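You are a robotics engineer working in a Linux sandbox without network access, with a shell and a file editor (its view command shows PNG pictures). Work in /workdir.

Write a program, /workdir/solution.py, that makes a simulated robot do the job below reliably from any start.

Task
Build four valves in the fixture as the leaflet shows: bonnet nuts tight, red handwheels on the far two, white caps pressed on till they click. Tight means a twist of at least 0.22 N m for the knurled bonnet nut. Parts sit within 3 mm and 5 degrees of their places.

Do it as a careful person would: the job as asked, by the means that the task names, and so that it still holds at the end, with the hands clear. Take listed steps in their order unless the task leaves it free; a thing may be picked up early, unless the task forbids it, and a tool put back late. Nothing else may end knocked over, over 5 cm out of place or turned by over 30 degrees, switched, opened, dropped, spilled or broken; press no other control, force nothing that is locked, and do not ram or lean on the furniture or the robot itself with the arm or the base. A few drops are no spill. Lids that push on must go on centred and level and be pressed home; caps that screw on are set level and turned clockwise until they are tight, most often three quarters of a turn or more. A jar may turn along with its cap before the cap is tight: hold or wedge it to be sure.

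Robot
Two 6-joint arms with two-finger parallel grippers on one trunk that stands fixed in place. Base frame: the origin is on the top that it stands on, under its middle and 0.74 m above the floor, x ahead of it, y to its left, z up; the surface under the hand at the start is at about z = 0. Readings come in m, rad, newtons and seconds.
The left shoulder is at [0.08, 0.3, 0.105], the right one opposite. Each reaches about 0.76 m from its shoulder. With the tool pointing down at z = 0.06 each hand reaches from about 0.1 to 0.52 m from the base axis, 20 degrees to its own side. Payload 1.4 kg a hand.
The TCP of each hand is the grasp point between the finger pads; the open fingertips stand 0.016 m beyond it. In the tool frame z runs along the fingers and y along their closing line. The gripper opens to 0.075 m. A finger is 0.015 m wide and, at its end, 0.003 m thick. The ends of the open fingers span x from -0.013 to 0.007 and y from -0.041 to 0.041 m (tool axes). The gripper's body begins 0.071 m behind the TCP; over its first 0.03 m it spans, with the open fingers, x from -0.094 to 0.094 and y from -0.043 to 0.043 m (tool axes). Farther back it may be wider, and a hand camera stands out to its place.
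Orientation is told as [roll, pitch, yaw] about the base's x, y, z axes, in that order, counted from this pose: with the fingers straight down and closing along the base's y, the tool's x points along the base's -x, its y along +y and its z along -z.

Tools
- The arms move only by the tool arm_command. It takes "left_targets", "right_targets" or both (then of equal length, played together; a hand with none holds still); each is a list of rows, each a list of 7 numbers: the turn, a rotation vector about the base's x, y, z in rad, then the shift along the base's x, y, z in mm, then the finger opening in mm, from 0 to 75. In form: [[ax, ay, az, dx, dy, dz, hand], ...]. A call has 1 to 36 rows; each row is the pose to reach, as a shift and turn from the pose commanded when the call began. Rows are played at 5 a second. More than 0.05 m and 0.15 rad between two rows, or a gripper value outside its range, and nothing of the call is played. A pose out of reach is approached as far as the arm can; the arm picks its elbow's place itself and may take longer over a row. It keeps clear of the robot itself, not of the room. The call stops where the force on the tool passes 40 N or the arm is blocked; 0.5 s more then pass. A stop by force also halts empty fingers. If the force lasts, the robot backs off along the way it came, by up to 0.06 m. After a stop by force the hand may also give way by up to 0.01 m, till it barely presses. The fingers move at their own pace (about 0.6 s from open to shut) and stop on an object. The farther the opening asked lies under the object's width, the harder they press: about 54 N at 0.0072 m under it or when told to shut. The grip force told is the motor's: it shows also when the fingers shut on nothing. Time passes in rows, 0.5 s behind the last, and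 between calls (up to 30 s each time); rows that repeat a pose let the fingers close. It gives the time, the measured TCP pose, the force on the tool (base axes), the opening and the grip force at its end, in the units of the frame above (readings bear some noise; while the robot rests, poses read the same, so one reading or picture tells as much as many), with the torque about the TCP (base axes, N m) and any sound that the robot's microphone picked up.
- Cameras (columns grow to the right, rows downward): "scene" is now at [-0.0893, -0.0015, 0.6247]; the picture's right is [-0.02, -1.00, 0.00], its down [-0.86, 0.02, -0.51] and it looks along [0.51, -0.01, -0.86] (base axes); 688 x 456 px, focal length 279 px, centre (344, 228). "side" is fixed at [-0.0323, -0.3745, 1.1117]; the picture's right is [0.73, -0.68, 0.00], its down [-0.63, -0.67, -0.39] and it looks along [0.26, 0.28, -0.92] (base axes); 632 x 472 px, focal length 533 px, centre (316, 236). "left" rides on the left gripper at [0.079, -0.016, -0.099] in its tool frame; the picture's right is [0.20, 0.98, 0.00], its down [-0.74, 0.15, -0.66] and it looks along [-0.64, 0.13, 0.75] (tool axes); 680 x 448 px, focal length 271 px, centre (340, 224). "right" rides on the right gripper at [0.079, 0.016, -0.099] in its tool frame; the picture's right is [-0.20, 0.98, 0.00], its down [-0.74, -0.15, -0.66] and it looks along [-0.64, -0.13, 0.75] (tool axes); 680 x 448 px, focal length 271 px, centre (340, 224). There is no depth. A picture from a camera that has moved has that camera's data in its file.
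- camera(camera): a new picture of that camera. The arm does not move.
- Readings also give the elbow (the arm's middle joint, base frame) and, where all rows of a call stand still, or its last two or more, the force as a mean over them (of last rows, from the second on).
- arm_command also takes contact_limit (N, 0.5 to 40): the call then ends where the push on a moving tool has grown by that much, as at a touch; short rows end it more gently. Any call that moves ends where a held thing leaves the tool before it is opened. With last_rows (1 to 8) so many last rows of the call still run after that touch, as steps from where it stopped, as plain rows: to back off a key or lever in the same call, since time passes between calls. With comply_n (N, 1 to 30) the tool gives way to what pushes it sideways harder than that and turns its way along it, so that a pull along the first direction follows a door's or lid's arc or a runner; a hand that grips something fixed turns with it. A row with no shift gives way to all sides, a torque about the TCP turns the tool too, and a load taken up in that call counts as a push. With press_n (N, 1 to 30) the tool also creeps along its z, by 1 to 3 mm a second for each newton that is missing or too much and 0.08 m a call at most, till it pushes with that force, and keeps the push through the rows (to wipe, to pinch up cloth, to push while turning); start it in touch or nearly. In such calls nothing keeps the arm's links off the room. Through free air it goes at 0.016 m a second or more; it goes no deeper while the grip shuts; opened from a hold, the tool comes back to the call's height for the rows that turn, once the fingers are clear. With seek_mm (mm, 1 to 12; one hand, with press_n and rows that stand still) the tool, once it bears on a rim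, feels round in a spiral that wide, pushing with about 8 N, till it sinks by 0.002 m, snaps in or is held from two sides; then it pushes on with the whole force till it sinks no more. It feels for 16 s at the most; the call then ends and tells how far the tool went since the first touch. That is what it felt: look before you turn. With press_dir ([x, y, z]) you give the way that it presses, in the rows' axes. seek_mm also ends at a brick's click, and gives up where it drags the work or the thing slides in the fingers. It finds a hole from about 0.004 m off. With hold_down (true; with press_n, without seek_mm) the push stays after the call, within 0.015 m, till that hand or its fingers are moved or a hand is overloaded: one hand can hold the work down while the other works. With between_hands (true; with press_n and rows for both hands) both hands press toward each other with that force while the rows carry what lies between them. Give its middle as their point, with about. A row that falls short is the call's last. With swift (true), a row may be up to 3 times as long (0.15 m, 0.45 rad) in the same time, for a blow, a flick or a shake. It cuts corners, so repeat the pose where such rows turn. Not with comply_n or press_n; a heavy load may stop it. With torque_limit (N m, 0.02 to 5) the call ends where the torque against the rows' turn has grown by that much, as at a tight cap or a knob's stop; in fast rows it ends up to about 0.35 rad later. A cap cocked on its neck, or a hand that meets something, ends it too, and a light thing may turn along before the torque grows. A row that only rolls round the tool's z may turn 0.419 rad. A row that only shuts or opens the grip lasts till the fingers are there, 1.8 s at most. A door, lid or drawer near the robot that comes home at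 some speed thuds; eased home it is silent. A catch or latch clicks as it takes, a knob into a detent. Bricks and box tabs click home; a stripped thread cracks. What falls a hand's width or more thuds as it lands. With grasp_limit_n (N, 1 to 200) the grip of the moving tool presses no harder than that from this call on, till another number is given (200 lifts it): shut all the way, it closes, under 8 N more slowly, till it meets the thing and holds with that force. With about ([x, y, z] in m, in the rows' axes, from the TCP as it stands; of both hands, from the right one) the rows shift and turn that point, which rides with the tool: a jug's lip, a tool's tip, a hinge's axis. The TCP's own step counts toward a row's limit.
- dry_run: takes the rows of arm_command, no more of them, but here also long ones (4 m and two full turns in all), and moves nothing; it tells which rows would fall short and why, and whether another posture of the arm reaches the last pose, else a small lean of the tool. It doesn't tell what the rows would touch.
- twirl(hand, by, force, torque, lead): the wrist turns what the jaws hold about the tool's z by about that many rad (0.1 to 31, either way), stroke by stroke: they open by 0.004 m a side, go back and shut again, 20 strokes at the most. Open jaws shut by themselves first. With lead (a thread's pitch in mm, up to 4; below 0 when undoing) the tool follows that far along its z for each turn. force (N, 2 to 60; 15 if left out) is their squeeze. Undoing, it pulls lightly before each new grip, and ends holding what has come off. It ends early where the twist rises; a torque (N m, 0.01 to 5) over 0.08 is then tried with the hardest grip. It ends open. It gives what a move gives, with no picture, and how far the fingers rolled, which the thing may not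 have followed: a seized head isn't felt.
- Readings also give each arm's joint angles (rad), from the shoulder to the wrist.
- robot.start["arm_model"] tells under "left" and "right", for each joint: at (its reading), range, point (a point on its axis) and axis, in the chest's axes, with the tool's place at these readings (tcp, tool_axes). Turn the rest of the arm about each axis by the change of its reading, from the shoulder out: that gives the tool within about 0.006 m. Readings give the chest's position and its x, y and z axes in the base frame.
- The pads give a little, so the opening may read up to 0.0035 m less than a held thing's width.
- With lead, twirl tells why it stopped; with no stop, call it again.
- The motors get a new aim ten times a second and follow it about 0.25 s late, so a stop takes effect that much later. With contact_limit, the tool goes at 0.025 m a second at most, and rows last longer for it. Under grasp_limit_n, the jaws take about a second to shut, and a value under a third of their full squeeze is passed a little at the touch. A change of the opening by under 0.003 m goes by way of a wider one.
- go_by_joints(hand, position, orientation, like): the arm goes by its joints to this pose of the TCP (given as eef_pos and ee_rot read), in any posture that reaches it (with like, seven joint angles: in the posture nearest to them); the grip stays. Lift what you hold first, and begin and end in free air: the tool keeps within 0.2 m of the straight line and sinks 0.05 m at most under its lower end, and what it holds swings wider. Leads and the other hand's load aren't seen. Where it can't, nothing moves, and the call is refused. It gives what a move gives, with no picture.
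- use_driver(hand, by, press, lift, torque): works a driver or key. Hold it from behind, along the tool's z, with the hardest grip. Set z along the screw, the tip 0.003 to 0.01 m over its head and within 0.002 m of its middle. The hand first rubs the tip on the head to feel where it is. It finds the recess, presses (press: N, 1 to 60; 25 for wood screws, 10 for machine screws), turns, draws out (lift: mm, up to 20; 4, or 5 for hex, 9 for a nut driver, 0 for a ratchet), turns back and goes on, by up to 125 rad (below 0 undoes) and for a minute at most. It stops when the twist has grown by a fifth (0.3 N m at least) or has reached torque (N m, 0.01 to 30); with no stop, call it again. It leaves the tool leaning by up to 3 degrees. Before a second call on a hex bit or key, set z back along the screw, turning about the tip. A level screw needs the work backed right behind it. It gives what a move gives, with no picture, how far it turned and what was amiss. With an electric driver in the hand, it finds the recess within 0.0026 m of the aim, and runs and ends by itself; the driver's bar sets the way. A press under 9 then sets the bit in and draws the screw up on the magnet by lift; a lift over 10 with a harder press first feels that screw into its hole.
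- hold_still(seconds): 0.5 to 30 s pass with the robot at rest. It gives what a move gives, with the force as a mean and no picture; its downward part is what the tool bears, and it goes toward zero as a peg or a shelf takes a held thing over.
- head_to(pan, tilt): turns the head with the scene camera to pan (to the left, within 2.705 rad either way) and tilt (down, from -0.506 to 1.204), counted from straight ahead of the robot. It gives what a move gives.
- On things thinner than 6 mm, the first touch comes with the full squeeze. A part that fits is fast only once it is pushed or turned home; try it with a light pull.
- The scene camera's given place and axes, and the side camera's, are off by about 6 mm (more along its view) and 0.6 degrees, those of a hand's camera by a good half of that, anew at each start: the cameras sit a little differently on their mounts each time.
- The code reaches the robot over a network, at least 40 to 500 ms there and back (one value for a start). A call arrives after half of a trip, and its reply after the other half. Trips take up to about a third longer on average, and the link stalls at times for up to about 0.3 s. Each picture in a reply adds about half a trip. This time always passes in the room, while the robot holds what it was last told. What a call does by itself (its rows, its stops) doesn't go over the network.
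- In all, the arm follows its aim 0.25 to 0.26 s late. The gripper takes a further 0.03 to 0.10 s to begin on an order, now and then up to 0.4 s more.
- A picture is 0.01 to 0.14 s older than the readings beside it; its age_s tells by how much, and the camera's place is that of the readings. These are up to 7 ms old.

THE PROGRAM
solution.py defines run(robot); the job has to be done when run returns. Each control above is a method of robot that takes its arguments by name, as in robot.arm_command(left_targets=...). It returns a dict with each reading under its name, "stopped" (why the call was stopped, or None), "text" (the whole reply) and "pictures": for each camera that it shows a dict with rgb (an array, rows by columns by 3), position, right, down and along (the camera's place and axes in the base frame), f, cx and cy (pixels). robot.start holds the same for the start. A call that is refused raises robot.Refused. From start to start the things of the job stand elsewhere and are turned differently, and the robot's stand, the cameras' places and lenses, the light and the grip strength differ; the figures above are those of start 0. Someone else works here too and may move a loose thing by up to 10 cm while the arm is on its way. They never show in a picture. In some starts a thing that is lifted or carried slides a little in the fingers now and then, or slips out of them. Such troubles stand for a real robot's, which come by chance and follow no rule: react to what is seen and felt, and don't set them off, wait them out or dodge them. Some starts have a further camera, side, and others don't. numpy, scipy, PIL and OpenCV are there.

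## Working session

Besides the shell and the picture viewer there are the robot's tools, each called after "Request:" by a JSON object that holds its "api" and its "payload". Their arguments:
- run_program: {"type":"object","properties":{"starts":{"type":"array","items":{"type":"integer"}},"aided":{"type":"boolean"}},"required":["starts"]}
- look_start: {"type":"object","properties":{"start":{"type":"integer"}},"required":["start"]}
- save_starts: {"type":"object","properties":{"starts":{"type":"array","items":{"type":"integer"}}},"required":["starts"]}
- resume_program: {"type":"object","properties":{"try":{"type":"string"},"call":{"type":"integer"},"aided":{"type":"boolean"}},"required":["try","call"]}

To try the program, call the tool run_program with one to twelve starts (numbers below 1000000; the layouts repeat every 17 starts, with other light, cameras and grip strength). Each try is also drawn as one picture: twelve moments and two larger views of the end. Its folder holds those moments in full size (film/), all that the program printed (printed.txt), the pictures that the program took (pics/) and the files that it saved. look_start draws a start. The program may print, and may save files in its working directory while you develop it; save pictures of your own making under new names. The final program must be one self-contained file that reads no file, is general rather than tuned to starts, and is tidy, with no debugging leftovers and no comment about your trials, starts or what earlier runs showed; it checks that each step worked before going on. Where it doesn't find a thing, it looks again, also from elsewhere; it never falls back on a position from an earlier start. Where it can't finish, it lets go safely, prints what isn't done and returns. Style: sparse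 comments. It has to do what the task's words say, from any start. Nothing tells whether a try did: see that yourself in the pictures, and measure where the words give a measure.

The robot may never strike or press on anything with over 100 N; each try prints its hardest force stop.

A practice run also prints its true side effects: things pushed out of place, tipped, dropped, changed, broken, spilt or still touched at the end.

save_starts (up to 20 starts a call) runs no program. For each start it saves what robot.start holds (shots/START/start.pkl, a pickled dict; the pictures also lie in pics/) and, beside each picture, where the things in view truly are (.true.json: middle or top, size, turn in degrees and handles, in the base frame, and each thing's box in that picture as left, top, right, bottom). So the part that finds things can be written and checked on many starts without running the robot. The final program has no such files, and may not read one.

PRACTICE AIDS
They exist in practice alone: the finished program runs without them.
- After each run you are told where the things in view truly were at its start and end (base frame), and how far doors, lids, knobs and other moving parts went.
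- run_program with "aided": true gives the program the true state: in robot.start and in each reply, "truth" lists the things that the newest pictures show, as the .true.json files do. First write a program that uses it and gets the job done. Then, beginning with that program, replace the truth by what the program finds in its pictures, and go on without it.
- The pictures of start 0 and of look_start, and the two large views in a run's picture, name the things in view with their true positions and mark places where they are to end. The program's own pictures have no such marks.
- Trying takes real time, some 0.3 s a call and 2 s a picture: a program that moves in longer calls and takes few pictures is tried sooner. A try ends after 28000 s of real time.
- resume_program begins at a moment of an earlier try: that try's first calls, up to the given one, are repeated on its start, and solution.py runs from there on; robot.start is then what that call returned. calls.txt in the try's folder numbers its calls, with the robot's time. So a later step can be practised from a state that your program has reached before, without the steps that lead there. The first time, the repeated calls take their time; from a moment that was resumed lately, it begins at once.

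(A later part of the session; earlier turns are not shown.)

```bash
cd /workdir && cat src/f_plan.py src/a_kin.py
```

```text
# ---------------------------------------------------------------- choosing grasps and moves

PAD, PAD_END = np.array([[-0.002, 0, 0.008], [0.0005, 0, 0.012]])
LEANS = turn(np.arange(-8, 11)[:, None] * np.pi / 32 * np.array([0, -1, 0]))
ROLLS = turn(np.outer([0, -0.17, 0.17], [1, 0, 0])) @ DOWN
SEATS = {"body": 0.0266, "spindle": 0.0433, "nut": 0.063, "red wheel": 0.0832, "blue wheel": 0.0832, "cap": 0.0965}
ENTRIES = {"body": 0.013, "spindle": 0.0215, "nut": 0.010, "red wheel": 0.024, "blue wheel": 0.024, "cap": 0.011}
PATIENCE = 9
TIP = SEATS["spindle"] + SHAPES["spindle"].top


def seat_of(bench, kind, nest):
    return bench.fixture @ pose(p=[*NESTS[nest], SEATS[kind]])


def span(thing):
    return thing.shape.width + 0.018


def grip_point(thing, grip, approach):
    """Where the pads go for one of a part's grips, coming along the given directions."""
    axis, place, _ = grip
    if thing.upright:
        point = apply(thing.T, axis * place)
        return np.r_[point[:2], max(point[2], 0.013)]
    point = apply(thing.T, UP * 0.0075 if thing.shape.hollow else axis * place)
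    return point + approach * max(0.0125 - point[2], 0) / approach[..., 2:]


def grip_of(shape, hold):
    return min(shape.grips, key=lambda grip: np.linalg.norm(grip[0] * grip[1] - apply(hold, PAD)))


def hold_costs(arm, tools, width, rise, ignore, extra=0.0, limit=None):
    """What speaks against each tool pose; infinite where it, or the way up from it, is blocked or out of reach. With a limit,
    only so many of the likeliest are examined."""
    low, high = arm.posture(tools), arm.posture(lifted(tools, rise))
    reach, costs = np.minimum(slack(low), slack(high)), np.full(len(tools), np.inf)
    rough = extra + ((tools[:, 2, 0] + 0.19) / 0.25) ** 2 + low[:, 5] ** 2 / 8 + 0.04 / np.maximum(reach, 1e-4)
    balls = hand_balls(width, arm.mount[:, 3])
    height = (tools[:, 2, :3] @ balls[:, :3].T - balls[:, 3]).min(1) + tools[:, 2, 3]
    good = (reach > 0.025) & (np.abs(tools[:, 2, 1]) < 0.3) & (height > 0) & np.isfinite(rough)
    for q in arm.barred:
        good &= np.abs((low - q) * [2, 2, 2, 1, 1, 0.5]).max(1) > 0.15
    good = np.flatnonzero(good)[np.argsort(rough[good])[:limit]]
    if len(good):
        room, _, apart = arm.room(low[good], width, ignore)
        room = np.minimum(room, arm.room(high[good], width, ignore)[0])
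        cost = rough[good] + 0.015 / np.maximum(room, 1e-4) + (np.maximum(0.045 - apart, 0) / 0.004) ** 2
        costs[good] = np.where((room > 0.002) & (apart > 0.006), cost, np.inf)
    return costs


def fingers_free(shape, holds, width):
    """Whether, in each hold, nothing wider than the gripped place comes between the fingers."""
    x, y, z = np.einsum("npi,nij->jnp", shape.points - holds[:, None, :3, 3], holds[:, :3, :3])
    return ~((np.abs(y) > width / 2 + 0.002) & (z < 0.018) & (x < 0.009) & (x > 0.81 * z - 0.021)).any(1)


def grasps(arm, thing):
    """Ways to take a loose part, cheapest first: costs, and holds (tool poses in the part's frame)."""
    tools, extra = [], []
    cramped = gap(list(BASES.values()), thing.middle).min() < 0.13
    for (k, grip), pad in itertools.product(enumerate(thing.shape.grips[:1 if thing.upright else None]), [PAD, PAD_END][:1 + cramped]):
        axis = thing.T[:3, :3] @ grip[0]
        yaws = rot_z(heading(thing.T[:, 1])) @ YAWS if abs(axis[2]) > 0.93 else rot_z(heading(axis)) @ YAWS[::12]
        R = (yaws[:, None, None] @ LEANS[:, None] @ ROLLS[:1 + 2 * cramped]).reshape(-1, 3, 3)
        tools.append(poses(R, grip_point(thing, grip, R[:, :, 2]) - R @ pad))
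        cost = 0.1 * (1 - R[:, :, 1] @ arm.T[:3, 1]) + (R[:, :, 1] @ axis / 0.1) ** 2
        cost += 5 * (k > 0) + 9 * (pad is PAD_END) + 150 * np.abs(R[:, 2, 1])
        extra.append(np.where(thing.upright or fingers_free(thing.shape, inv(thing.T) @ tools[-1], grip[2]), cost, np.inf))
    tools = np.vstack(tools)
    costs = hold_costs(arm, tools, span(thing), 0.012, [thing], np.hstack(extra))
    sight = np.linspace((tools @ arm.mount)[:, :3, 3], thing.middle, 9)[:-2]
    costs += 6 * (arm.bench.distance(sight, [thing]).min(0) < 0.012)
    order = np.argsort(costs)[:np.isfinite(costs).sum()]
    if thing.shape.round:
        order = order[np.sort(np.unique(np.round(thing.T[:3, 2] @ tools[order, :3, :3] / 0.07), axis=0, return_index=True)[1])]
    return costs[order], inv(thing.T) @ tools[order]


def into_nest(arm, thing, costs, holds, nest):
    """The cheapest move that brings a part into a nest: cost, hold, the part's final pose, nest."""
    ends = seat_of(arm.bench, thing.kind, nest) @ poses(YAWS if thing.shape.round else YAWS[:1], (0, 0, 0))
    tools = (ends @ holds[:, None]).reshape(-1, 4, 4)
    handy = (np.abs(tools[:, 2, 0] + 0.2) < 0.27) & (np.abs(tools[:, 2, 1]) < 0.11) & (gap(tools[:, :3, 3], BASES[arm.side]) < 0.52)
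    extra = np.where(handy, np.repeat(costs, len(ends)) / 2, np.inf)
    total = 2 * hold_costs(arm, tools, span(thing) - 0.006, ENTRIES[thing.kind] + 0.005, [thing] + arm.bench.built[nest], extra)
    k = total.argmin()
    return total[k], holds[k // len(ends)], ends[k % len(ends)], nest


def stages(thing, hold):
    """Orientations in which a part may be let go, with their costs: upright or so nearly that it tips upright, a stage nearer
    to that, or as it lies."""
    if thing.upright:
        return [(np.eye(3), 0)]
    shape, side = thing.shape, heading(hold[:, 2])
    sole = shape.points[shape.points[:, 2] < shape.foot + 0.0012]
    tipping = np.arctan2((sole @ rot_z(side))[:, 0].max(), shape.middle[2] - shape.foot)
    found = [(tipped(share * tipping, side), cost) for share, cost in ((0, 0), (0.25, 4), (0.5, 10), (0.65, 16), (0.8, 26))]
    if shape.hollow and tilt_of(thing.T) > 2:
        found += [(tipped(tilt, side), cost) for tilt, cost in ((1.57, 40), (1.68, 46))]
    return found + [(thing.T[:3, :3], 100)]


def free_spots(arm, thing, taker, count):
    """Places on the table, with their costs, that this arm and the one based at the taker reach easily."""
    spots = grid(0.56, 0.02) + [0.3, 0, 0.01]
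    spots = spots[np.abs(spots[:, 0] - 0.28) < 0.21]
    room = arm.bench.distance(spots, [thing]) - thing.shape.radius
    costs = sum(((gap(spots, base) - 0.3) / 0.12) ** 2 for base in (taker, BASES[arm.side])) + 0.08 / np.maximum(room, 1e-4)
    costs += (np.maximum(np.abs(spots[:, 1]) - 0.3, 0) / 0.1) ** 2 + (np.maximum(0.12 - spots[:, 0], 0) / 0.02) ** 2
    costs[(room < 0.015) | (gap(spots, taker) > 0.46)] = np.inf
    for _ in range(count):
        spot, cost = spots[costs.argmin()], costs.min()
        costs[gap(spots, spot) < 0.05] = np.inf
        if np.isfinite(cost):
            yield spot, cost


def righting_costs(arm, thing, spot):
    """For each of the yaws, the cost of taking a part that lies at the spot from its top end, as is needed to stand it up."""
    shape, leans = thing.shape, rot_y(0.72) @ YAWS[::12] @ DOWN
    R = rot_z(heading(thing.T[:, 2])) @ leans
    free = fingers_free(shape, inv(thing.T) @ poses(R, grip_point(thing, shape.grips[0], R[:, :, 2]) - R @ PAD), shape.width)
    R = (YAWS[:, None] @ leans).reshape(-1, 3, 3)
    costs = hold_costs(arm, poses(R, spot + UP * 0.003 - R @ PAD), span(thing), 0.012, [thing])
    costs = (costs.reshape(-1, 2) + 30 * ~free).min(1)
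    return np.max([np.roll(costs, k) for k in (-1, 0, 1)], 0)


def relay(arm, thing, costs, holds, nest):
    """The cheapest move to a place on the table from which a part can be taken on toward the nest, as a list of one or none."""
    shape, goal, moves = thing.shape, seat_of(arm.bench, thing.kind, nest), []
    taker = min(BASES.values(), key=lambda base: gap(base, goal[:3, 3])) if thing.upright else BASES[arm.side]
    ways = [(cost + extra, hold, R) for cost, hold in zip(costs[:120], holds) for R, extra in stages(thing, hold) if R[2] @ hold[:3, 2] < -0.45]
    if not ways:
        return []
    costs, holds, R = (np.repeat(column, len(YAWS), 0) for column in zip(*ways))
    R = np.tile(YAWS, (len(ways), 1, 1)) @ R
    ends = poses(R, np.c_[-(R @ shape.middle)[:, :2], np.repeat([-(shape.points @ way[2][2]).min() for way in ways], len(YAWS))])
    yaws, tops = (np.arctan2(R[:, 1, k], R[:, 0, k]) for k in (0, 2))
    for spot, cost in free_spots(arm, thing, taker, 5 if thing.upright else 14):
        easiest = heading(spot - taker) - heading(goal[:3, 3] - taker) + heading(goal[:, 0])
        onward = np.arccos(np.cos(yaws - easiest)) * (not shape.round)
        if not thing.upright:
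            lying = np.minimum(righting_costs(arm, thing, spot), 60)[np.round(tops / np.radians(15)).astype(int)]
            onward = np.where(R[:, 2, 2] < 0.78, lying, onward)
        there = pose(p=spot * [1, 1, 0]) @ ends
        total = hold_costs(arm, there @ holds, span(thing), 0.012, [thing], costs + onward + cost, 400)
        k = total.argmin()
        if np.isfinite(total[k]):
            moves.append((20 + total[k] + 10 * gap(BASES[arm.side], arm.bench.fixture[:3, 3]), holds[k], there[k], None))
    return sorted(moves, key=lambda move: move[0])[:1]


def plan_with(arm, thing, nests):
    """Moves, cheapest first: into each nest that the arm can serve, else to a better place on the table."""
    costs, holds = grasps(arm, thing)
    moves = [into_nest(arm, thing, costs, holds, nest) for nest in nests if len(holds) and thing.upright]
    return sorted((move for move in moves if np.isfinite(move[0])), key=lambda move: move[0]) or relay(arm, thing, costs, holds, nests[0])


def best_push(arm, thing):
    """A push with the shut fingers, by choice with their flat, that gets a part out of a cramped place: cost, first tool
    pose, shift."""
    R = (YAWS[:, None, None] @ LEANS[1::2, None] @ ROLLS).reshape(-1, 3, 3)
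    centre, pushes = apply(thing.T, UP * min(thing.shape.grip, 0.02)) * [1, 1, 0], []
    for way in YAWS[:, :, 0]:
        track = centre + UP * (thing.shape.radius + 0.004) + np.outer([0.02, 0.04, 0.06], way)
        if arm.bench.distance(track, [thing]).min() > thing.shape.radius:
            costs = ((gap([*BASES.values(), POST[0]], track[-1]).min() - 0.3) / 0.035) ** 2 + 40 * (track[-1, 0] < 0.05)
            costs += 12 * np.arccos(np.abs(0.999 * R[:, :, 1] @ way))
            first = centre + UP * 0.012 + way * (((apply(thing.T, thing.shape.points) - centre) @ way).min() - 0.012) - R @ PAD_END
            for length in (0, 0.065):
                costs = hold_costs(arm, poses(R, first + way * length), 0.002, 0.012, [thing], costs)
            pushes += [(costs.min(), poses(R, first)[costs.argmin()], way * length)] * int(np.isfinite(costs.min()))
    best, start = (np.inf, None, None), thing.T
    for cost, first, shift in sorted(pushes, key=lambda push: push[0]):
        if cost < best[0] - 8:
            thing.T = pose(p=0.85 * shift) @ start
            dbg(cost, shift * 1000, first[:3, 1] @ unit(shift), [grasps(taker, thing)[0].min(initial=150) for taker in arm.bench.arms]) if VERBOSE else 0  # DEV
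            cost += min(grasps(taker, thing)[0].min(initial=150) for taker in arm.bench.arms)
            best = (cost, first, shift) if cost < best[0] else best
    thing.T = start
    return best


def choose(bench, kind, nests):
    """The arm and the part to go for next: one that goes straight into few nests comes first."""
    things = [thing for thing in bench.loose if thing.kind == kind and thing.failures < PATIENCE]
    things.sort(key=lambda thing: thing.failures / 4 - thing.merit)
    options = []
    for thing in things[:len(nests) + 2]:
        plans = [(plan_with(arm, thing, nests), arm) for arm in bench.arms]
        served = {move[3] for moves, _ in plans for move in moves} - {None}
        doubt = 15 * thing.failures + 40 * (things.index(thing) >= len(nests))
        options += [(moves[0][0] + 3 * len(served) + doubt + arm.parked(), arm, thing) for moves, arm in plans if moves]
    options = options or [(best_push(arm, thing)[0], arm, thing) for thing in things[:len(nests)] for arm in bench.arms]
    return min([(np.inf, None, None)] + options, key=lambda option: option[0])[1:]
"""Builds four three-way valves in the fixture: bodies, spindles, bonnet nuts, handwheels, caps."""
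import contextlib
import functools
import itertools
import re

import cv2
import numpy as np
from scipy.optimize import least_squares
from scipy.spatial.transform import Rotation

from dbg import dbg, snap, checkpoint  # DEV
VERBOSE = False  # DEV
cv2.setNumThreads(1)

# ---------------------------------------------------------------- geometry and kinematics

UP = np.array([0.0, 0.0, 1.0])
DOWN = np.diag([-1.0, 1.0, -1.0])
BASES = {"left": np.array([0.06, 0.3, 0.105]), "right": np.array([0.06, -0.3, 0.105])}
LINKS = np.array([[0.02, 0, 0], [0, 0, 0.264], [0.245, 0, 0.06], [0, 0, -0.074], [0, 0, 0], [-0.044, 0, -0.1663]])
AXES = np.eye(3)[[2, 1, 1, 1, 0, 2]]
LOW = np.array([-2.58, -1.536, -1.536, -3.107, -1.536, -2.059])
HIGH = np.array([2.58, 2.059, 1.483, -0.035, 1.536, 2.059])


def unit(v):
    return v / np.maximum(np.linalg.norm(v, axis=-1, keepdims=True), 1e-12)


def turn(vector):
    return Rotation.from_rotvec(vector).as_matrix()


def turn_of(matrix):
    return Rotation.from_matrix(matrix).as_rotvec()


def rot_z(angle):
    c, s = np.cos(angle), np.sin(angle)
    return np.array([[c, -s, 0], [s, c, 0], [0, 0, 1.0]])


def rot_y(angle):
    c, s = np.cos(angle), np.sin(angle)
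    return np.array([[c, 0, s], [0, 1.0, 0], [-s, 0, c]])


def pose(R=np.eye(3), p=(0, 0, 0)):
    T = np.eye(4)
    T[:3, :3], T[:3, 3] = R, p
    return T


def poses(R, p):
    T = np.tile(np.eye(4), (len(R), 1, 1))
    T[:, :3, :3], T[:, :3, 3] = R, p
    return T


def inv(T):
    return pose(T[:3, :3].T, -T[:3, :3].T @ T[:3, 3])


def apply(T, points):
    return np.asarray(points) @ T[:3, :3].T + T[:3, 3]


def placed(many, points):
    return points @ many[:, :3, :3].transpose(0, 2, 1) + many[:, None, :3, 3]


def lifted(T, height):
    return pose(p=UP * height) @ T


def moved(T, twist, pivot):
    R = turn(twist[:3])
    return pose(R, pivot - R @ pivot + twist[3:]) @ T


def tipped(tilt, side):
    """The orientation of a part that has tipped over by the tilt toward one of its sides."""
    return rot_y(tilt) @ rot_z(-side)


def tilt_of(T):
    return np.arccos(np.clip(T[2, 2], -1, 1))


def heading(v):
    return np.arctan2(v[1], v[0])


def gap(a, b):
    return np.linalg.norm(np.asarray(a)[..., :2] - np.asarray(b)[..., :2], axis=-1)


def between(A, B, count):
    change, shift = turn_of(B[:3, :3] @ A[:3, :3].T), B[:3, 3] - A[:3, 3]
    return [pose(turn(change * t) @ A[:3, :3], A[:3, 3] + shift * t) for t in np.arange(1, count + 1) / count]


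def chain(side, postures):
    """Tool poses and joint places for rows of joint angles."""
    R, points = np.eye(3), [np.tile(BASES[side], (len(postures), 1))]
    for angles, axis, link in zip(np.transpose(postures), AXES, LINKS):
        R = R @ turn(angles[:, None] * axis)
        points.append(points[-1] + R @ link)
    return poses(R @ DOWN, points[-1]), np.stack(points, 1)


def inverse(side, T):
    """Joint angles, elbow up, for one or many tool poses; NaN beyond the arm's length."""
    R = T[..., :3, :3] @ DOWN
    w = T[..., :3, 3] - R @ LINKS[5] - BASES[side]
    q1 = np.arctan2(w[..., 1], w[..., 0])
    c, s = np.cos(q1)[..., None], np.sin(q1)[..., None]
    outward, sideways = c * R[..., 0, :] + s * R[..., 1, :], c * R[..., 1, :] - s * R[..., 0, :]
    pitch = np.arctan2(outward[..., 2], R[..., 2, 2])
    x = np.hypot(w[..., 0], w[..., 1]) - 0.02 + 0.074 * np.sin(pitch)
    z = w[..., 2] + 0.074 * np.cos(pitch)
    upper, fore, span = 0.264, np.hypot(0.245, 0.06), np.hypot(x, z)
    span = np.where((span > 0.08) & (span < upper + fore), span, np.nan)
    q2 = np.arctan2(x, z) - np.arccos((upper ** 2 + span ** 2 - fore ** 2) / (2 * upper * span))
    q3 = np.arctan2(x - upper * np.sin(q2), z - upper * np.cos(q2)) - np.arctan2(0.245, 0.06) - q2
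    return np.stack([q1, q2, q3, pitch - q2 - q3, -np.arcsin(np.clip(sideways[..., 2], -1, 1)),
                     np.arctan2(sideways[..., 0], sideways[..., 1])], -1)


def slack(q):
    """How far a posture keeps from the joints' ends and from the stretched elbow (rad)."""
    ends = np.minimum(q - LOW, HIGH - q).min(-1)
    return np.nan_to_num(np.minimum(ends, (q[..., 2] + 1.15) / 4), nan=-1.0)
```

```bash
cd /workdir && cat src/b_vis.py
```

```text
# ---------------------------------------------------------------- models of the fixture, the parts and the hand

PLATE_TOP = 0.0142
NESTS = np.array([[0.048, 0.055], [0.048, -0.055], [-0.048, 0.055], [-0.048, -0.055]])
PLATE = np.array([[-0.1029, -0.1041, 0], [0.0794, 0.1041, PLATE_TOP]])
LABEL = np.array([[-0.1, -0.048, PLATE_TOP], [-0.085, 0.048, PLATE_TOP]])
LUGS = np.array([[-0.026, -0.126, 0], [0.003, 0.126, 0.008]])
BLOCKS = np.array([[[x + cx - dx, y + s * cy - dy, PLATE_TOP], [x + cx + dx, y + s * cy + dy, PLATE_TOP + 0.011]]
                   for x, y in NESTS for s in (-1, 1)
                   for cx, cy, dx, dy in ((-0.02115, 0.02165, 0.00887, 0.00936), (0.0158, 0.0235, 0.0035, 0.0085))])
FINGER = np.array([[-24.8, 0, -8.1], [-5.8, 0, 15.3], [4.9, 0.1, 15.6], [5.8, 2.6, 15.7], [6.5, 7.2, -12.6],
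                   [7.9, 23.3, -54.8]]) / 1000


def corners(box):
    return np.array(list(itertools.product(*np.transpose(box))))


def points_along(a, b, count, sign):
    """Edge rows: point, tangent, and +1 or -1 if the left side is brighter or darker (0: unknown)."""
    a, b = np.asarray(a), np.asarray(b)
    return np.c_[np.linspace(a, b, count + 2)[1:-1], np.tile([*unit(b - a), sign], (count, 1))]


def all_block_edges():
    """Edge rows, each with a face that must look at the eye and one that must look away."""
    rows, normals = [], np.array([[0, 1, 0], [-1, 0, 0], [0, -1, 0], [1, 0, 0], [0, 1, 0]])
    for (x0, y0, z0), (x1, y1, z1) in BLOCKS:
        ring = [(x1, y1), (x0, y1), (x0, y0), (x1, y0), (x1, y1)]
        for a, b, face, following in zip(ring, ring[1:], normals, normals[1:]):
            count = 5 if gap(a, b) > 0.012 else 2
            for start, end, n, front, back in (((*a, z1), (*b, z1), count, UP, -UP), ((*a, z0), (*b, z0), count, face, -UP),
                                               ((*b, z0), (*b, z1), 2, face, following), ((*b, z1), (*b, z0), 2, following, face)):
                rows.append(np.c_[points_along(start, end, n, 1), np.tile([*front, *back], (n, 1))])
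    return np.vstack(rows)


BLOCK_EDGES = all_block_edges()


def block_edges(eye):
    toward = eye - BLOCK_EDGES[:, :3]
    return BLOCK_EDGES[((toward * BLOCK_EDGES[:, 7:10]).sum(1) > 0) & ((toward * BLOCK_EDGES[:, 10:]).sum(1) < 0)]


def open_finger_edges(width):
    outlines = [((FINGER + [0, width / 2, 0]) * [1, s, 1], s) for s in (1, -1)]
    return np.vstack([points_along(a, b, count, s) for outline, s in outlines
                      for a, b, count in zip(outline, outline[1:], (14, 5, 2, 10, 12))])


def hand_hulls(width):
    tip = np.vstack([FINGER[:5], [[0.0065, 0, -0.0126], [-0.028, 0.007, -0.0126], [-0.0058, 0.0026, 0.0153]]])
    root = np.vstack([corners([[-0.028, 0, -0.0126], [0.0065, 0.0072, -0.0126]]),
                      corners([[-0.07, 0, -0.075], [0.008, 0.027, -0.06]])])
    rail = corners([[-0.094, -0.05 - width / 4, -0.15], [0.01, 0.05 + width / 4, -0.06]])
    return [(hull + [0, width / 2, 0]) * [1, s, 1] for hull in (tip, root) for s in (1, -1)] + [rail]


def hand_balls(width, camera):
    """Balls (x, y, z, radius) in the tool frame that fill the fingers, the gripper and its camera."""
    finger = [(x, y, z, y) for y, z, xs in ((1.6, 14.2, (-6, -1, 4.5)), (2.4, 6, (-12, -4, 4)), (3.2, -4, (-20, -8, 3)),
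                                            (4.5, -16, (-28, -13, 2)), (7.5, -30, (-36, -18, 0)),
                                            (11, -47, (-46, -25, -3)), (14, -66, (-60, -33, -6))) for x in xs]
    finger = np.array(finger) / 1000 + [0, width / 2, 0, 0]
    body = [(x, y, -88, 17) for x in (-77, -44, -10) for y in (-32, 0, 32)] + [(-93, y, -62, 4) for y in (-36, 36)]
    body += [(-44, 0, z, 42) for z in (-125, -166)] + [(35, 0, -125, 22), (86, 1000 * camera[1], -108, 27)]
    return np.vstack([finger, finger * [1, -1, 1, 1], np.array(body) / 1000])


class Shape:
    """A part, in mm: cylinders (axis, radius, from, to); circular marks (axis, radius, height, contrast sign); grips
    (axis, place on it, diameter), the usual one first; the ways it lies when fallen (tilt, side; degrees); and for a
    flat part the face that is hollow (its height, a radius in the hollow, one beside it)."""

    def __init__(self, cylinders, marks, grips, falls, hollow=None):
        self.cylinders = [(np.roll(np.eye(3), 2 - axis, 0), r / 1000, a / 1000, b / 1000) for axis, r, a, b in cylinders]
        self.marks = np.vstack([self.circle(np.roll(np.eye(3), 2 - axis, 0), r / 1000, z / 1000, sign, 16 + 4 * int(r / 2))
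                                for axis, r, z, sign in marks])
        self.grips = [(np.eye(3)[axis], place / 1000, width / 1000) for axis, place, width in grips]
        _, self.grip, self.width = self.grips[0]
        self.falls, self.hollow = np.radians(falls), hollow and [size / 1000 for size in hollow]
        self.round = all(cylinder[0] == 2 for cylinder in cylinders)
        self.hulls = [np.vstack([self.circle(A, r, z, 0, 20)[:, :3] for z in (a, b)]) for A, r, a, b in self.cylinders]
        self.points = np.vstack(self.hulls)
        self.foot, self.top = self.points[:, 2].min(), self.points[:, 2].max()
        self.middle, self.radius = UP * (self.foot + self.top) / 2, gap(self.points, (0, 0)).max()

    @staticmethod
    def circle(A, radius, z, sign, count):
        angles = np.arange(count) * 2 * np.pi / count
        c, s = np.cos(angles), np.sin(angles)
        return np.c_[np.c_[radius * c, radius * s, z + 0 * c] @ A, np.c_[-s, c, 0 * c] @ A, sign + 0 * c]

    def hides(self, points, eye):
        hidden = np.zeros(len(points), bool)
        for A, radius, z0, z1 in self.cylinders:
            p, d = points @ A.T, unit(eye - points) @ A.T + 1e-9
            a, b = (d[:, :2] ** 2).sum(1), (p[:, :2] * d[:, :2]).sum(1)
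            half = np.sqrt(np.maximum(b ** 2 - a * ((p[:, :2] ** 2).sum(1) - (radius - 1e-4) ** 2), 0))
            ends = np.sort((np.array([z0 + 1e-4, z1 - 1e-4]) - p[:, 2:]) / d[:, 2:], 1)
            enter, leave = np.maximum((-b - half) / a, ends[:, 0]), np.minimum((-b + half) / a, ends[:, 1])
            hidden |= leave > np.maximum(enter, 0)
        return hidden

    def edges(self, eye):
        rows = [self.marks]
        for A, radius, z0, z1 in self.cylinders:
            x, y, _ = A @ eye
            if np.hypot(x, y) > 2 * radius and z1 - z0 > 0.012 and radius < 0.02:
                for s in (1, -1):
                    angle = np.arctan2(y, x) + s * np.arccos(radius / np.hypot(x, y))
                    side = radius * (np.cos(angle) * A[0] + np.sin(angle) * A[1])
                    rows.append(points_along(side + z0 * A[2], side + z1 * A[2], int((z1 - z0) / 0.0018), 0))
        rows = np.vstack(rows)
        return rows[~self.hides(rows[:, :3], eye)]

    def distance(self, points):
        nearest = np.inf
        for A, radius, z0, z1 in self.cylinders:
            p = points @ A.T
            out, over = np.hypot(p[..., 0], p[..., 1]) - radius, np.maximum(z0 - p[..., 2], p[..., 2] - z1)
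            nearest = np.minimum(nearest, np.hypot(np.maximum(out, 0), np.maximum(over, 0)) + np.minimum(np.maximum(out, over), 0))
        return nearest

    def resting(self, R, place, level=0.0):
        """The pose with this orientation whose middle is over the place and that touches the level."""
        return pose(R, [*(place[:2] - (R @ self.middle)[:2]), level - (self.points @ R[2]).min()])


PIPE = Shape([(0, 10.55, 14, 23), (0, 11.5, 23, 36.2), (0, 10.3, 36.2, 37.5)], [(0, 6.7, 37.5, -1), (0, 11.5, 36.2, 0)], [(0, 30, 23)], [])
WHEEL = Shape([(2, 22, 0, 13.1), (2, 9.3, 13.1, 13.9)],
              [(2, 17.2, 13.1, -1), (2, 9.3, 13.9, 1), (2, 4.4, 13.9, -1), (2, 4.4, 0, 1), (2, 9.3, 0, 0), (2, 17.2, 0, 0)],
              [(2, 12, 45)], [(90, 0)], (13.1, 13, 7))
SHAPES = {
    "body": Shape([(1, 10.55, -24, 24), (1, 11.5, -36.8, -24), (1, 11.5, 24, 36.8), (1, 10.3, -38.1, -36.8), (1, 10.3, 36.8, 38.1),
                   (0, 10.55, -22.5, 0), (0, 11.5, -35.5, -22.5), (0, 10.3, -36.8, -35.5), (2, 6, -12.4, -9), (2, 12.5, 4.5, 16.4),
                   (2, 15, 16.4, 24.5), (2, 13.9, 24.5, 37.4), (2, 12.8, 37.4, 38.6)],
                  [(1, 6.7, -38.1, 1), (1, 6.7, 38.1, -1), (0, 6.7, -36.8, 1), (2, 10.2, 38.6, -1), (2, 10.2, 38.6, -1),
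                   (1, 11.5, -36.8, 0), (1, 11.5, 36.8, 0), (0, 11.5, -35.5, 0), (2, 13.9, 37.4, 0)],
                  [(2, 34, 28), (0, -30, 23), (1, -29, 23), (1, 29, 23)], [(46, 0), (82, 0), (122, 135), (122, -135)]),
    "spindle": Shape([(2, 9.1, 0, 21.5), (2, 13.1, 21.5, 23.6), (2, 6.3, 23.6, 40), (2, 3.9, 40, 61.6), (2, 2.7, 61.6, 64)],
                     [(2, 9.1, 0.7, 0), (2, 13.1, 23.6, 0), (2, 6.0, 40, 0), (2, 3.9, 61.6, 0), (2, 2.7, 64, 0)],
                     [(2, 37, 12.6)], [(78, 0), (103, 0)]),
    "nut": Shape([(2, 17.9, 0, 15.3), (2, 10.8, 15.3, 18)],
                 [(2, 17.9, 15.3, 0), (2, 10.2, 18, 0), (2, 7.1, 18, 0), (2, 14.3, 0, 0), (2, 17.6, 0, 0)],
                 [(2, 12.5, 36.5)], [(90, 0)], (0, 13, 16)),
    "red wheel": WHEEL,
    "blue wheel": WHEEL,
    "cap": Shape([(2, 7.5, 0, 1), (2, 8.5, 1, 13.2), (2, 3, 13.2, 14.4)], [(2, 8.5, 13.2, 0), (2, 8.5, 1, 0), (2, 4.2, 0, 1)],
                 [(2, 13, 17)], [(90, 0)], (0, 2.5, 6)),
}

# ---------------------------------------------------------------- pictures


def sample(image, pixels, how=cv2.INTER_LINEAR):
    pixels = np.clip(pixels, -9999, 9999).astype(np.float32)
    if pixels.ndim == 2:
        return sample(image, pixels[None], how)[0] if len(pixels) else image[0, :0]
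    return cv2.remap(image, pixels[..., 0], pixels[..., 1], how)


def disc(radius):
    return cv2.getStructuringElement(cv2.MORPH_ELLIPSE, (2 * radius + 1,) * 2)


def grid(reach, step, axes=np.eye(3)[:2]):
    ticks = np.arange(-round(reach / step), round(reach / step) + 1) * step
    return np.array(list(itertools.product(ticks, repeat=len(axes)))) @ axes


class View:
    def __init__(self, picture):
        self.rgb = np.ascontiguousarray(picture["rgb"])
        self.f, self.centre = picture["f"], np.array([picture["cx"], picture["cy"]]) - 0.5
        axes = np.array([picture["right"], picture["down"], picture["along"]]).T
        self.T = pose(turn(turn_of(axes)), picture["position"])
        self.soft = cv2.GaussianBlur(self.rgb.astype(np.float32), (0, 0), 0.7)
        light = np.log(cv2.GaussianBlur(self.soft, (0, 0), 1.0) + 20)
        self.slopes = [cv2.Sobel(light, -1, 1, 0) / 8, cv2.Sobel(light, -1, 0, 1) / 8]
        self.free = np.zeros(self.rgb.shape[:2], np.uint8)
        self.free[3:-3, 3:-3] = 1

    def project(self, points):
        local = (points - self.T[:3, 3]) @ self.T[:3, :3]
        return local[..., :2] / np.maximum(local[..., 2:], 0.004) * self.f + self.centre

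    def on_level(self, pixels, z):
        flat = (np.asarray(pixels, float) - self.centre) / self.f
        rays = np.concatenate([flat, np.ones_like(flat[..., :1])], -1) @ self.T[:3, :3].T
        return self.T[:3, 3] + rays * (z - self.T[2, 3]) / np.minimum(rays[..., 2:], -0.01)

    def cover(self, hulls, grow=0):
        mask = np.zeros_like(self.free)
        for hull in hulls:
            depth = (hull - self.T[:3, 3]) @ self.T[:3, 2] - 0.02
            front = depth > 0
            if front.any():
                share = depth[front, None] / (depth[front, None] - depth[~front])
                cuts = hull[front, None] + share[..., None] * (hull[~front] - hull[front, None])
                pixels = self.project(np.vstack([hull[front], cuts.reshape(-1, 3)]))
                cv2.fillConvexPoly(mask, cv2.convexHull((pixels * 16).astype(np.int32)), 1, shift=4)
        return cv2.dilate(mask, disc(grow)) if grow else mask

    def without(self, hulls, grow=3):
        return self.free & (1 - self.cover(hulls, grow))

    def colours(self):
        """Masks by hue, measured against the green mat so that a colour cast cancels."""
        light = np.log(cv2.GaussianBlur(self.soft, (0, 0), 0.6) + 8)
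        red, blue = light[..., 0] - light[..., 1], light[..., 2] - light[..., 1]
        green = (red < -0.1) & (blue < 0) & (red + blue < -0.28) & (red + blue > -0.55)
        mat = [np.median(c[green][::7]) for c in (red, blue, light[..., 1])] if green.sum() > 3000 else (-0.24, -0.14, 4.8)
        red, blue, bright = red - mat[0], blue - mat[1], light.min(2) - mat[2]
        masks = {"red": (red > 0.65) & (blue > -0.2), "blue": (blue > 0.38) & (red < 0.02)}
        masks["mat"] = (red + 0.4 * blue < 0.11) & (np.abs(blue) < 0.15) & (bright > -1.3)
        masks["brass"] = (red - blue > 0.3) & (blue < -0.07) & (red > 0.07) & ~masks["red"]
        glint = (bright > 0.25) & (blue < 0.6 * red) & ~masks["mat"]
        for _ in range(8):
            masks["brass"] |= glint & (cv2.dilate(masks["brass"].astype(np.uint8), disc(1)) > 0)
        coloured = cv2.dilate((masks["red"] | masks["blue"] | masks["brass"]).astype(np.uint8), disc(2)) > 0
        masks["grey"] = ~(masks["mat"] | coloured)
        masks["white"], masks["dark"] = masks["grey"] & (bright > 0.1), bright < -0.7
        masks["slate"] = masks["grey"] & (blue - 0.4 * red > 0.06)
        masks["pale"], mirrored = masks["grey"].copy(), (red + 0.4 * blue > 0.055) & ~coloured
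        for _ in range(int(1 / self.T[2, 3])):
            masks["pale"] |= mirrored & (cv2.dilate(masks["pale"].astype(np.uint8), disc(1)) > 0)
        return {name: mask.astype(np.uint8) for name, mask in masks.items()}

    def plain(self, mask):
        """Wide areas of a mask without contrast, such as the bare table, the plate and the rack."""
        light = cv2.GaussianBlur(self.soft.mean(2), (0, 0), 1.2) + 30
        calm = cv2.dilate(light, disc(2)) < 1.1 * cv2.erode(light, disc(2))
        _, labels, stats, _ = cv2.connectedComponentsWithStats(cv2.erode(mask & calm, disc(1)), connectivity=4)
        wide = np.r_[False, stats[1:, 4] > (0.025 * self.f / self.T[2, 3]) ** 2]
        return cv2.dilate(wide[labels].astype(np.uint8), disc(5))


def shown_edges(view, edges, T, free):
    rows = edges(apply(inv(T), view.T[:3, 3]))
    points = apply(T, rows[:, :3])
    pixels = view.project(points)
    along = unit(view.project(points + rows[:, 3:6] @ T[:3, :3].T * 1e-5) - pixels)
    keep = sample(free, pixels, cv2.INTER_NEAREST) > 0
    return points[keep], pixels[keep], (along[:, ::-1] * [1, -1])[keep], rows[keep, 6]


def best_shift(view, edges, T, shifts, free):
    """The model's pose under the shift that lays most of its edges on edges of the picture, and that share."""
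    points, _, normals, signs = shown_edges(view, edges, T, np.ones_like(free))
    if len(points) < 10:
        return T, 0.0
    step = 1 + len(points) // 200
    pixels, (nx, ny), signs = view.project(points[::step] + shifts[:, None]), normals[::step].T[:, :, None], signs[::step]
    gx, gy = (sample(slope, pixels) for slope in view.slopes)
    across = gx * nx + gy * ny
    strength = np.where(signs == 0, (across ** 2).sum(2), np.maximum(across.sum(2) * signs, 0) ** 2 / 3)
    match = (strength / ((gx ** 2 + gy ** 2).sum(2) + 0.04 ** 2)) ** 2
    seen = sample(free, pixels, cv2.INTER_NEAREST)
    scores = (match * seen).sum(1) / (seen.sum(1) + 0.1 * seen.shape[1])
    return pose(p=shifts[scores.argmax()]) @ T, scores.max()


def nearest_edges(view, pixels, normals, signs, reach):
    """Offset along each normal to the likeliest edge of the picture, and that edge's contrast."""
    steps = np.arange(-reach - 0.75, reach + 0.76, 0.25)
    profile = sample(view.soft, pixels[:, None] + normals[:, None] * steps[:, None], cv2.INTER_CUBIC)
    jump = profile[:, 4:] - profile[:, :-4]
    strength = np.where(signs[:, None] == 0, np.linalg.norm(jump, axis=2), jump.sum(2) * signs[:, None] / 3 ** 0.5)
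    before, here, after, steps = strength[:, :-2], strength[:, 1:-1], strength[:, 2:], steps[3:-3]
    peaks = np.where((here >= before) & (here > after) & (here > 4), here, 0)
    k = (np.arange(len(pixels)), (np.sqrt(peaks) * np.exp(-0.5 * (steps / reach) ** 2)).argmax(1))
    bend = np.minimum(before[k] - 2 * here[k] + after[k], -1e-6)
    return steps[k[1]] + 0.25 * np.clip(0.5 * (before[k] - after[k]) / bend, -1, 1), peaks[k]


def fit_edges(view, edges, expected, spread, free, start=None, pivot=None, reaches=(4, 3, 2, 1.5, 1.5)):
    """The pose near the expected one (spread: turn and shift about the pivot) that lays a model's edges on the
    picture's, with the share and the number of edge points that fit."""
    pivot = expected[:3, 3] if pivot is None else pivot
    change = np.eye(4) if start is None else start @ inv(expected)
    twist, prior = np.r_[turn_of(change[:3, :3]), apply(change, pivot) - pivot], np.diag(1 / np.square(spread))
    for reach in reaches:
        points, pixels, normals, signs = shown_edges(view, edges, moved(expected, twist, pivot), free)
        if len(points) < 10:
            return expected, 0.0, 0
        offsets, contrast = nearest_edges(view, pixels, normals, signs, reach)
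        slope = ((view.project(points + np.eye(3)[:, None] * 1e-5) - pixels) * normals).sum(2).T / 1e-5
        J, step = np.c_[np.cross(points - pivot - twist[3:], slope), slope], np.zeros(6)
        for scale in np.geomspace(reach, max(0.45, reach / 4), 5):
            weights = 2 * contrast ** 2 / (contrast ** 2 + 12.0 ** 2) / (1 + ((offsets - J @ step) / scale) ** 2) ** 2
            step = np.linalg.solve(J.T @ (J * weights[:, None]) + prior, J.T @ (weights * offsets) - prior @ twist)
        twist = np.r_[turn_of(turn(step[:3]) @ turn(twist[:3])), twist[3:] + step[3:]]
    good = (np.abs(offsets - J @ step) < 0.7) & (contrast > 5)
    return moved(expected, twist, pivot), good.mean(), good.sum()


def find_pattern(view, image, boxes, surround):
    """Where, seen from above, the image is highest on the boxes' tops and low round them; and how well that matches."""
    cell = 0.003
    xs, ys = np.arange(-0.1, 0.8, cell), np.arange(-0.85, 0.85, cell)
    level = np.full((len(xs), len(ys)), 0.75 * boxes[0, 1, 2] + 0.25 * boxes[0, 0, 2])
    plan = sample(image.astype(np.float32), view.project(np.stack([*np.meshgrid(xs, ys, indexing="ij"), level], -1)))
    plan += np.random.default_rng(0).normal(0, 0.02, plan.shape).astype(np.float32) - cv2.GaussianBlur(plan, (0, 0), surround)
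    patch, best = grid(40 * cell, cell, np.eye(2)).reshape(81, 81, 1, 2), (None, -1.0)
    for yaw in np.radians(np.arange(-90, 91, 3.0)):
        local = patch @ rot_z(yaw)[:2, :2]
        pattern = ((local > boxes[:, 0, :2] - 0.001) & (local < boxes[:, 1, :2] + 0.001)).all(3).any(2).astype(np.float32)
        pattern = cv2.GaussianBlur(pattern, (0, 0), 0.7) - cv2.GaussianBlur(pattern, (0, 0), surround)
        _, score, _, (j, i) = cv2.minMaxLoc(cv2.matchTemplate(plan, pattern, cv2.TM_CCOEFF_NORMED))
        if score > best[1]:
            best = pose(rot_z(yaw), [xs[i + 40], ys[j + 40], 0]), score
    return best
```

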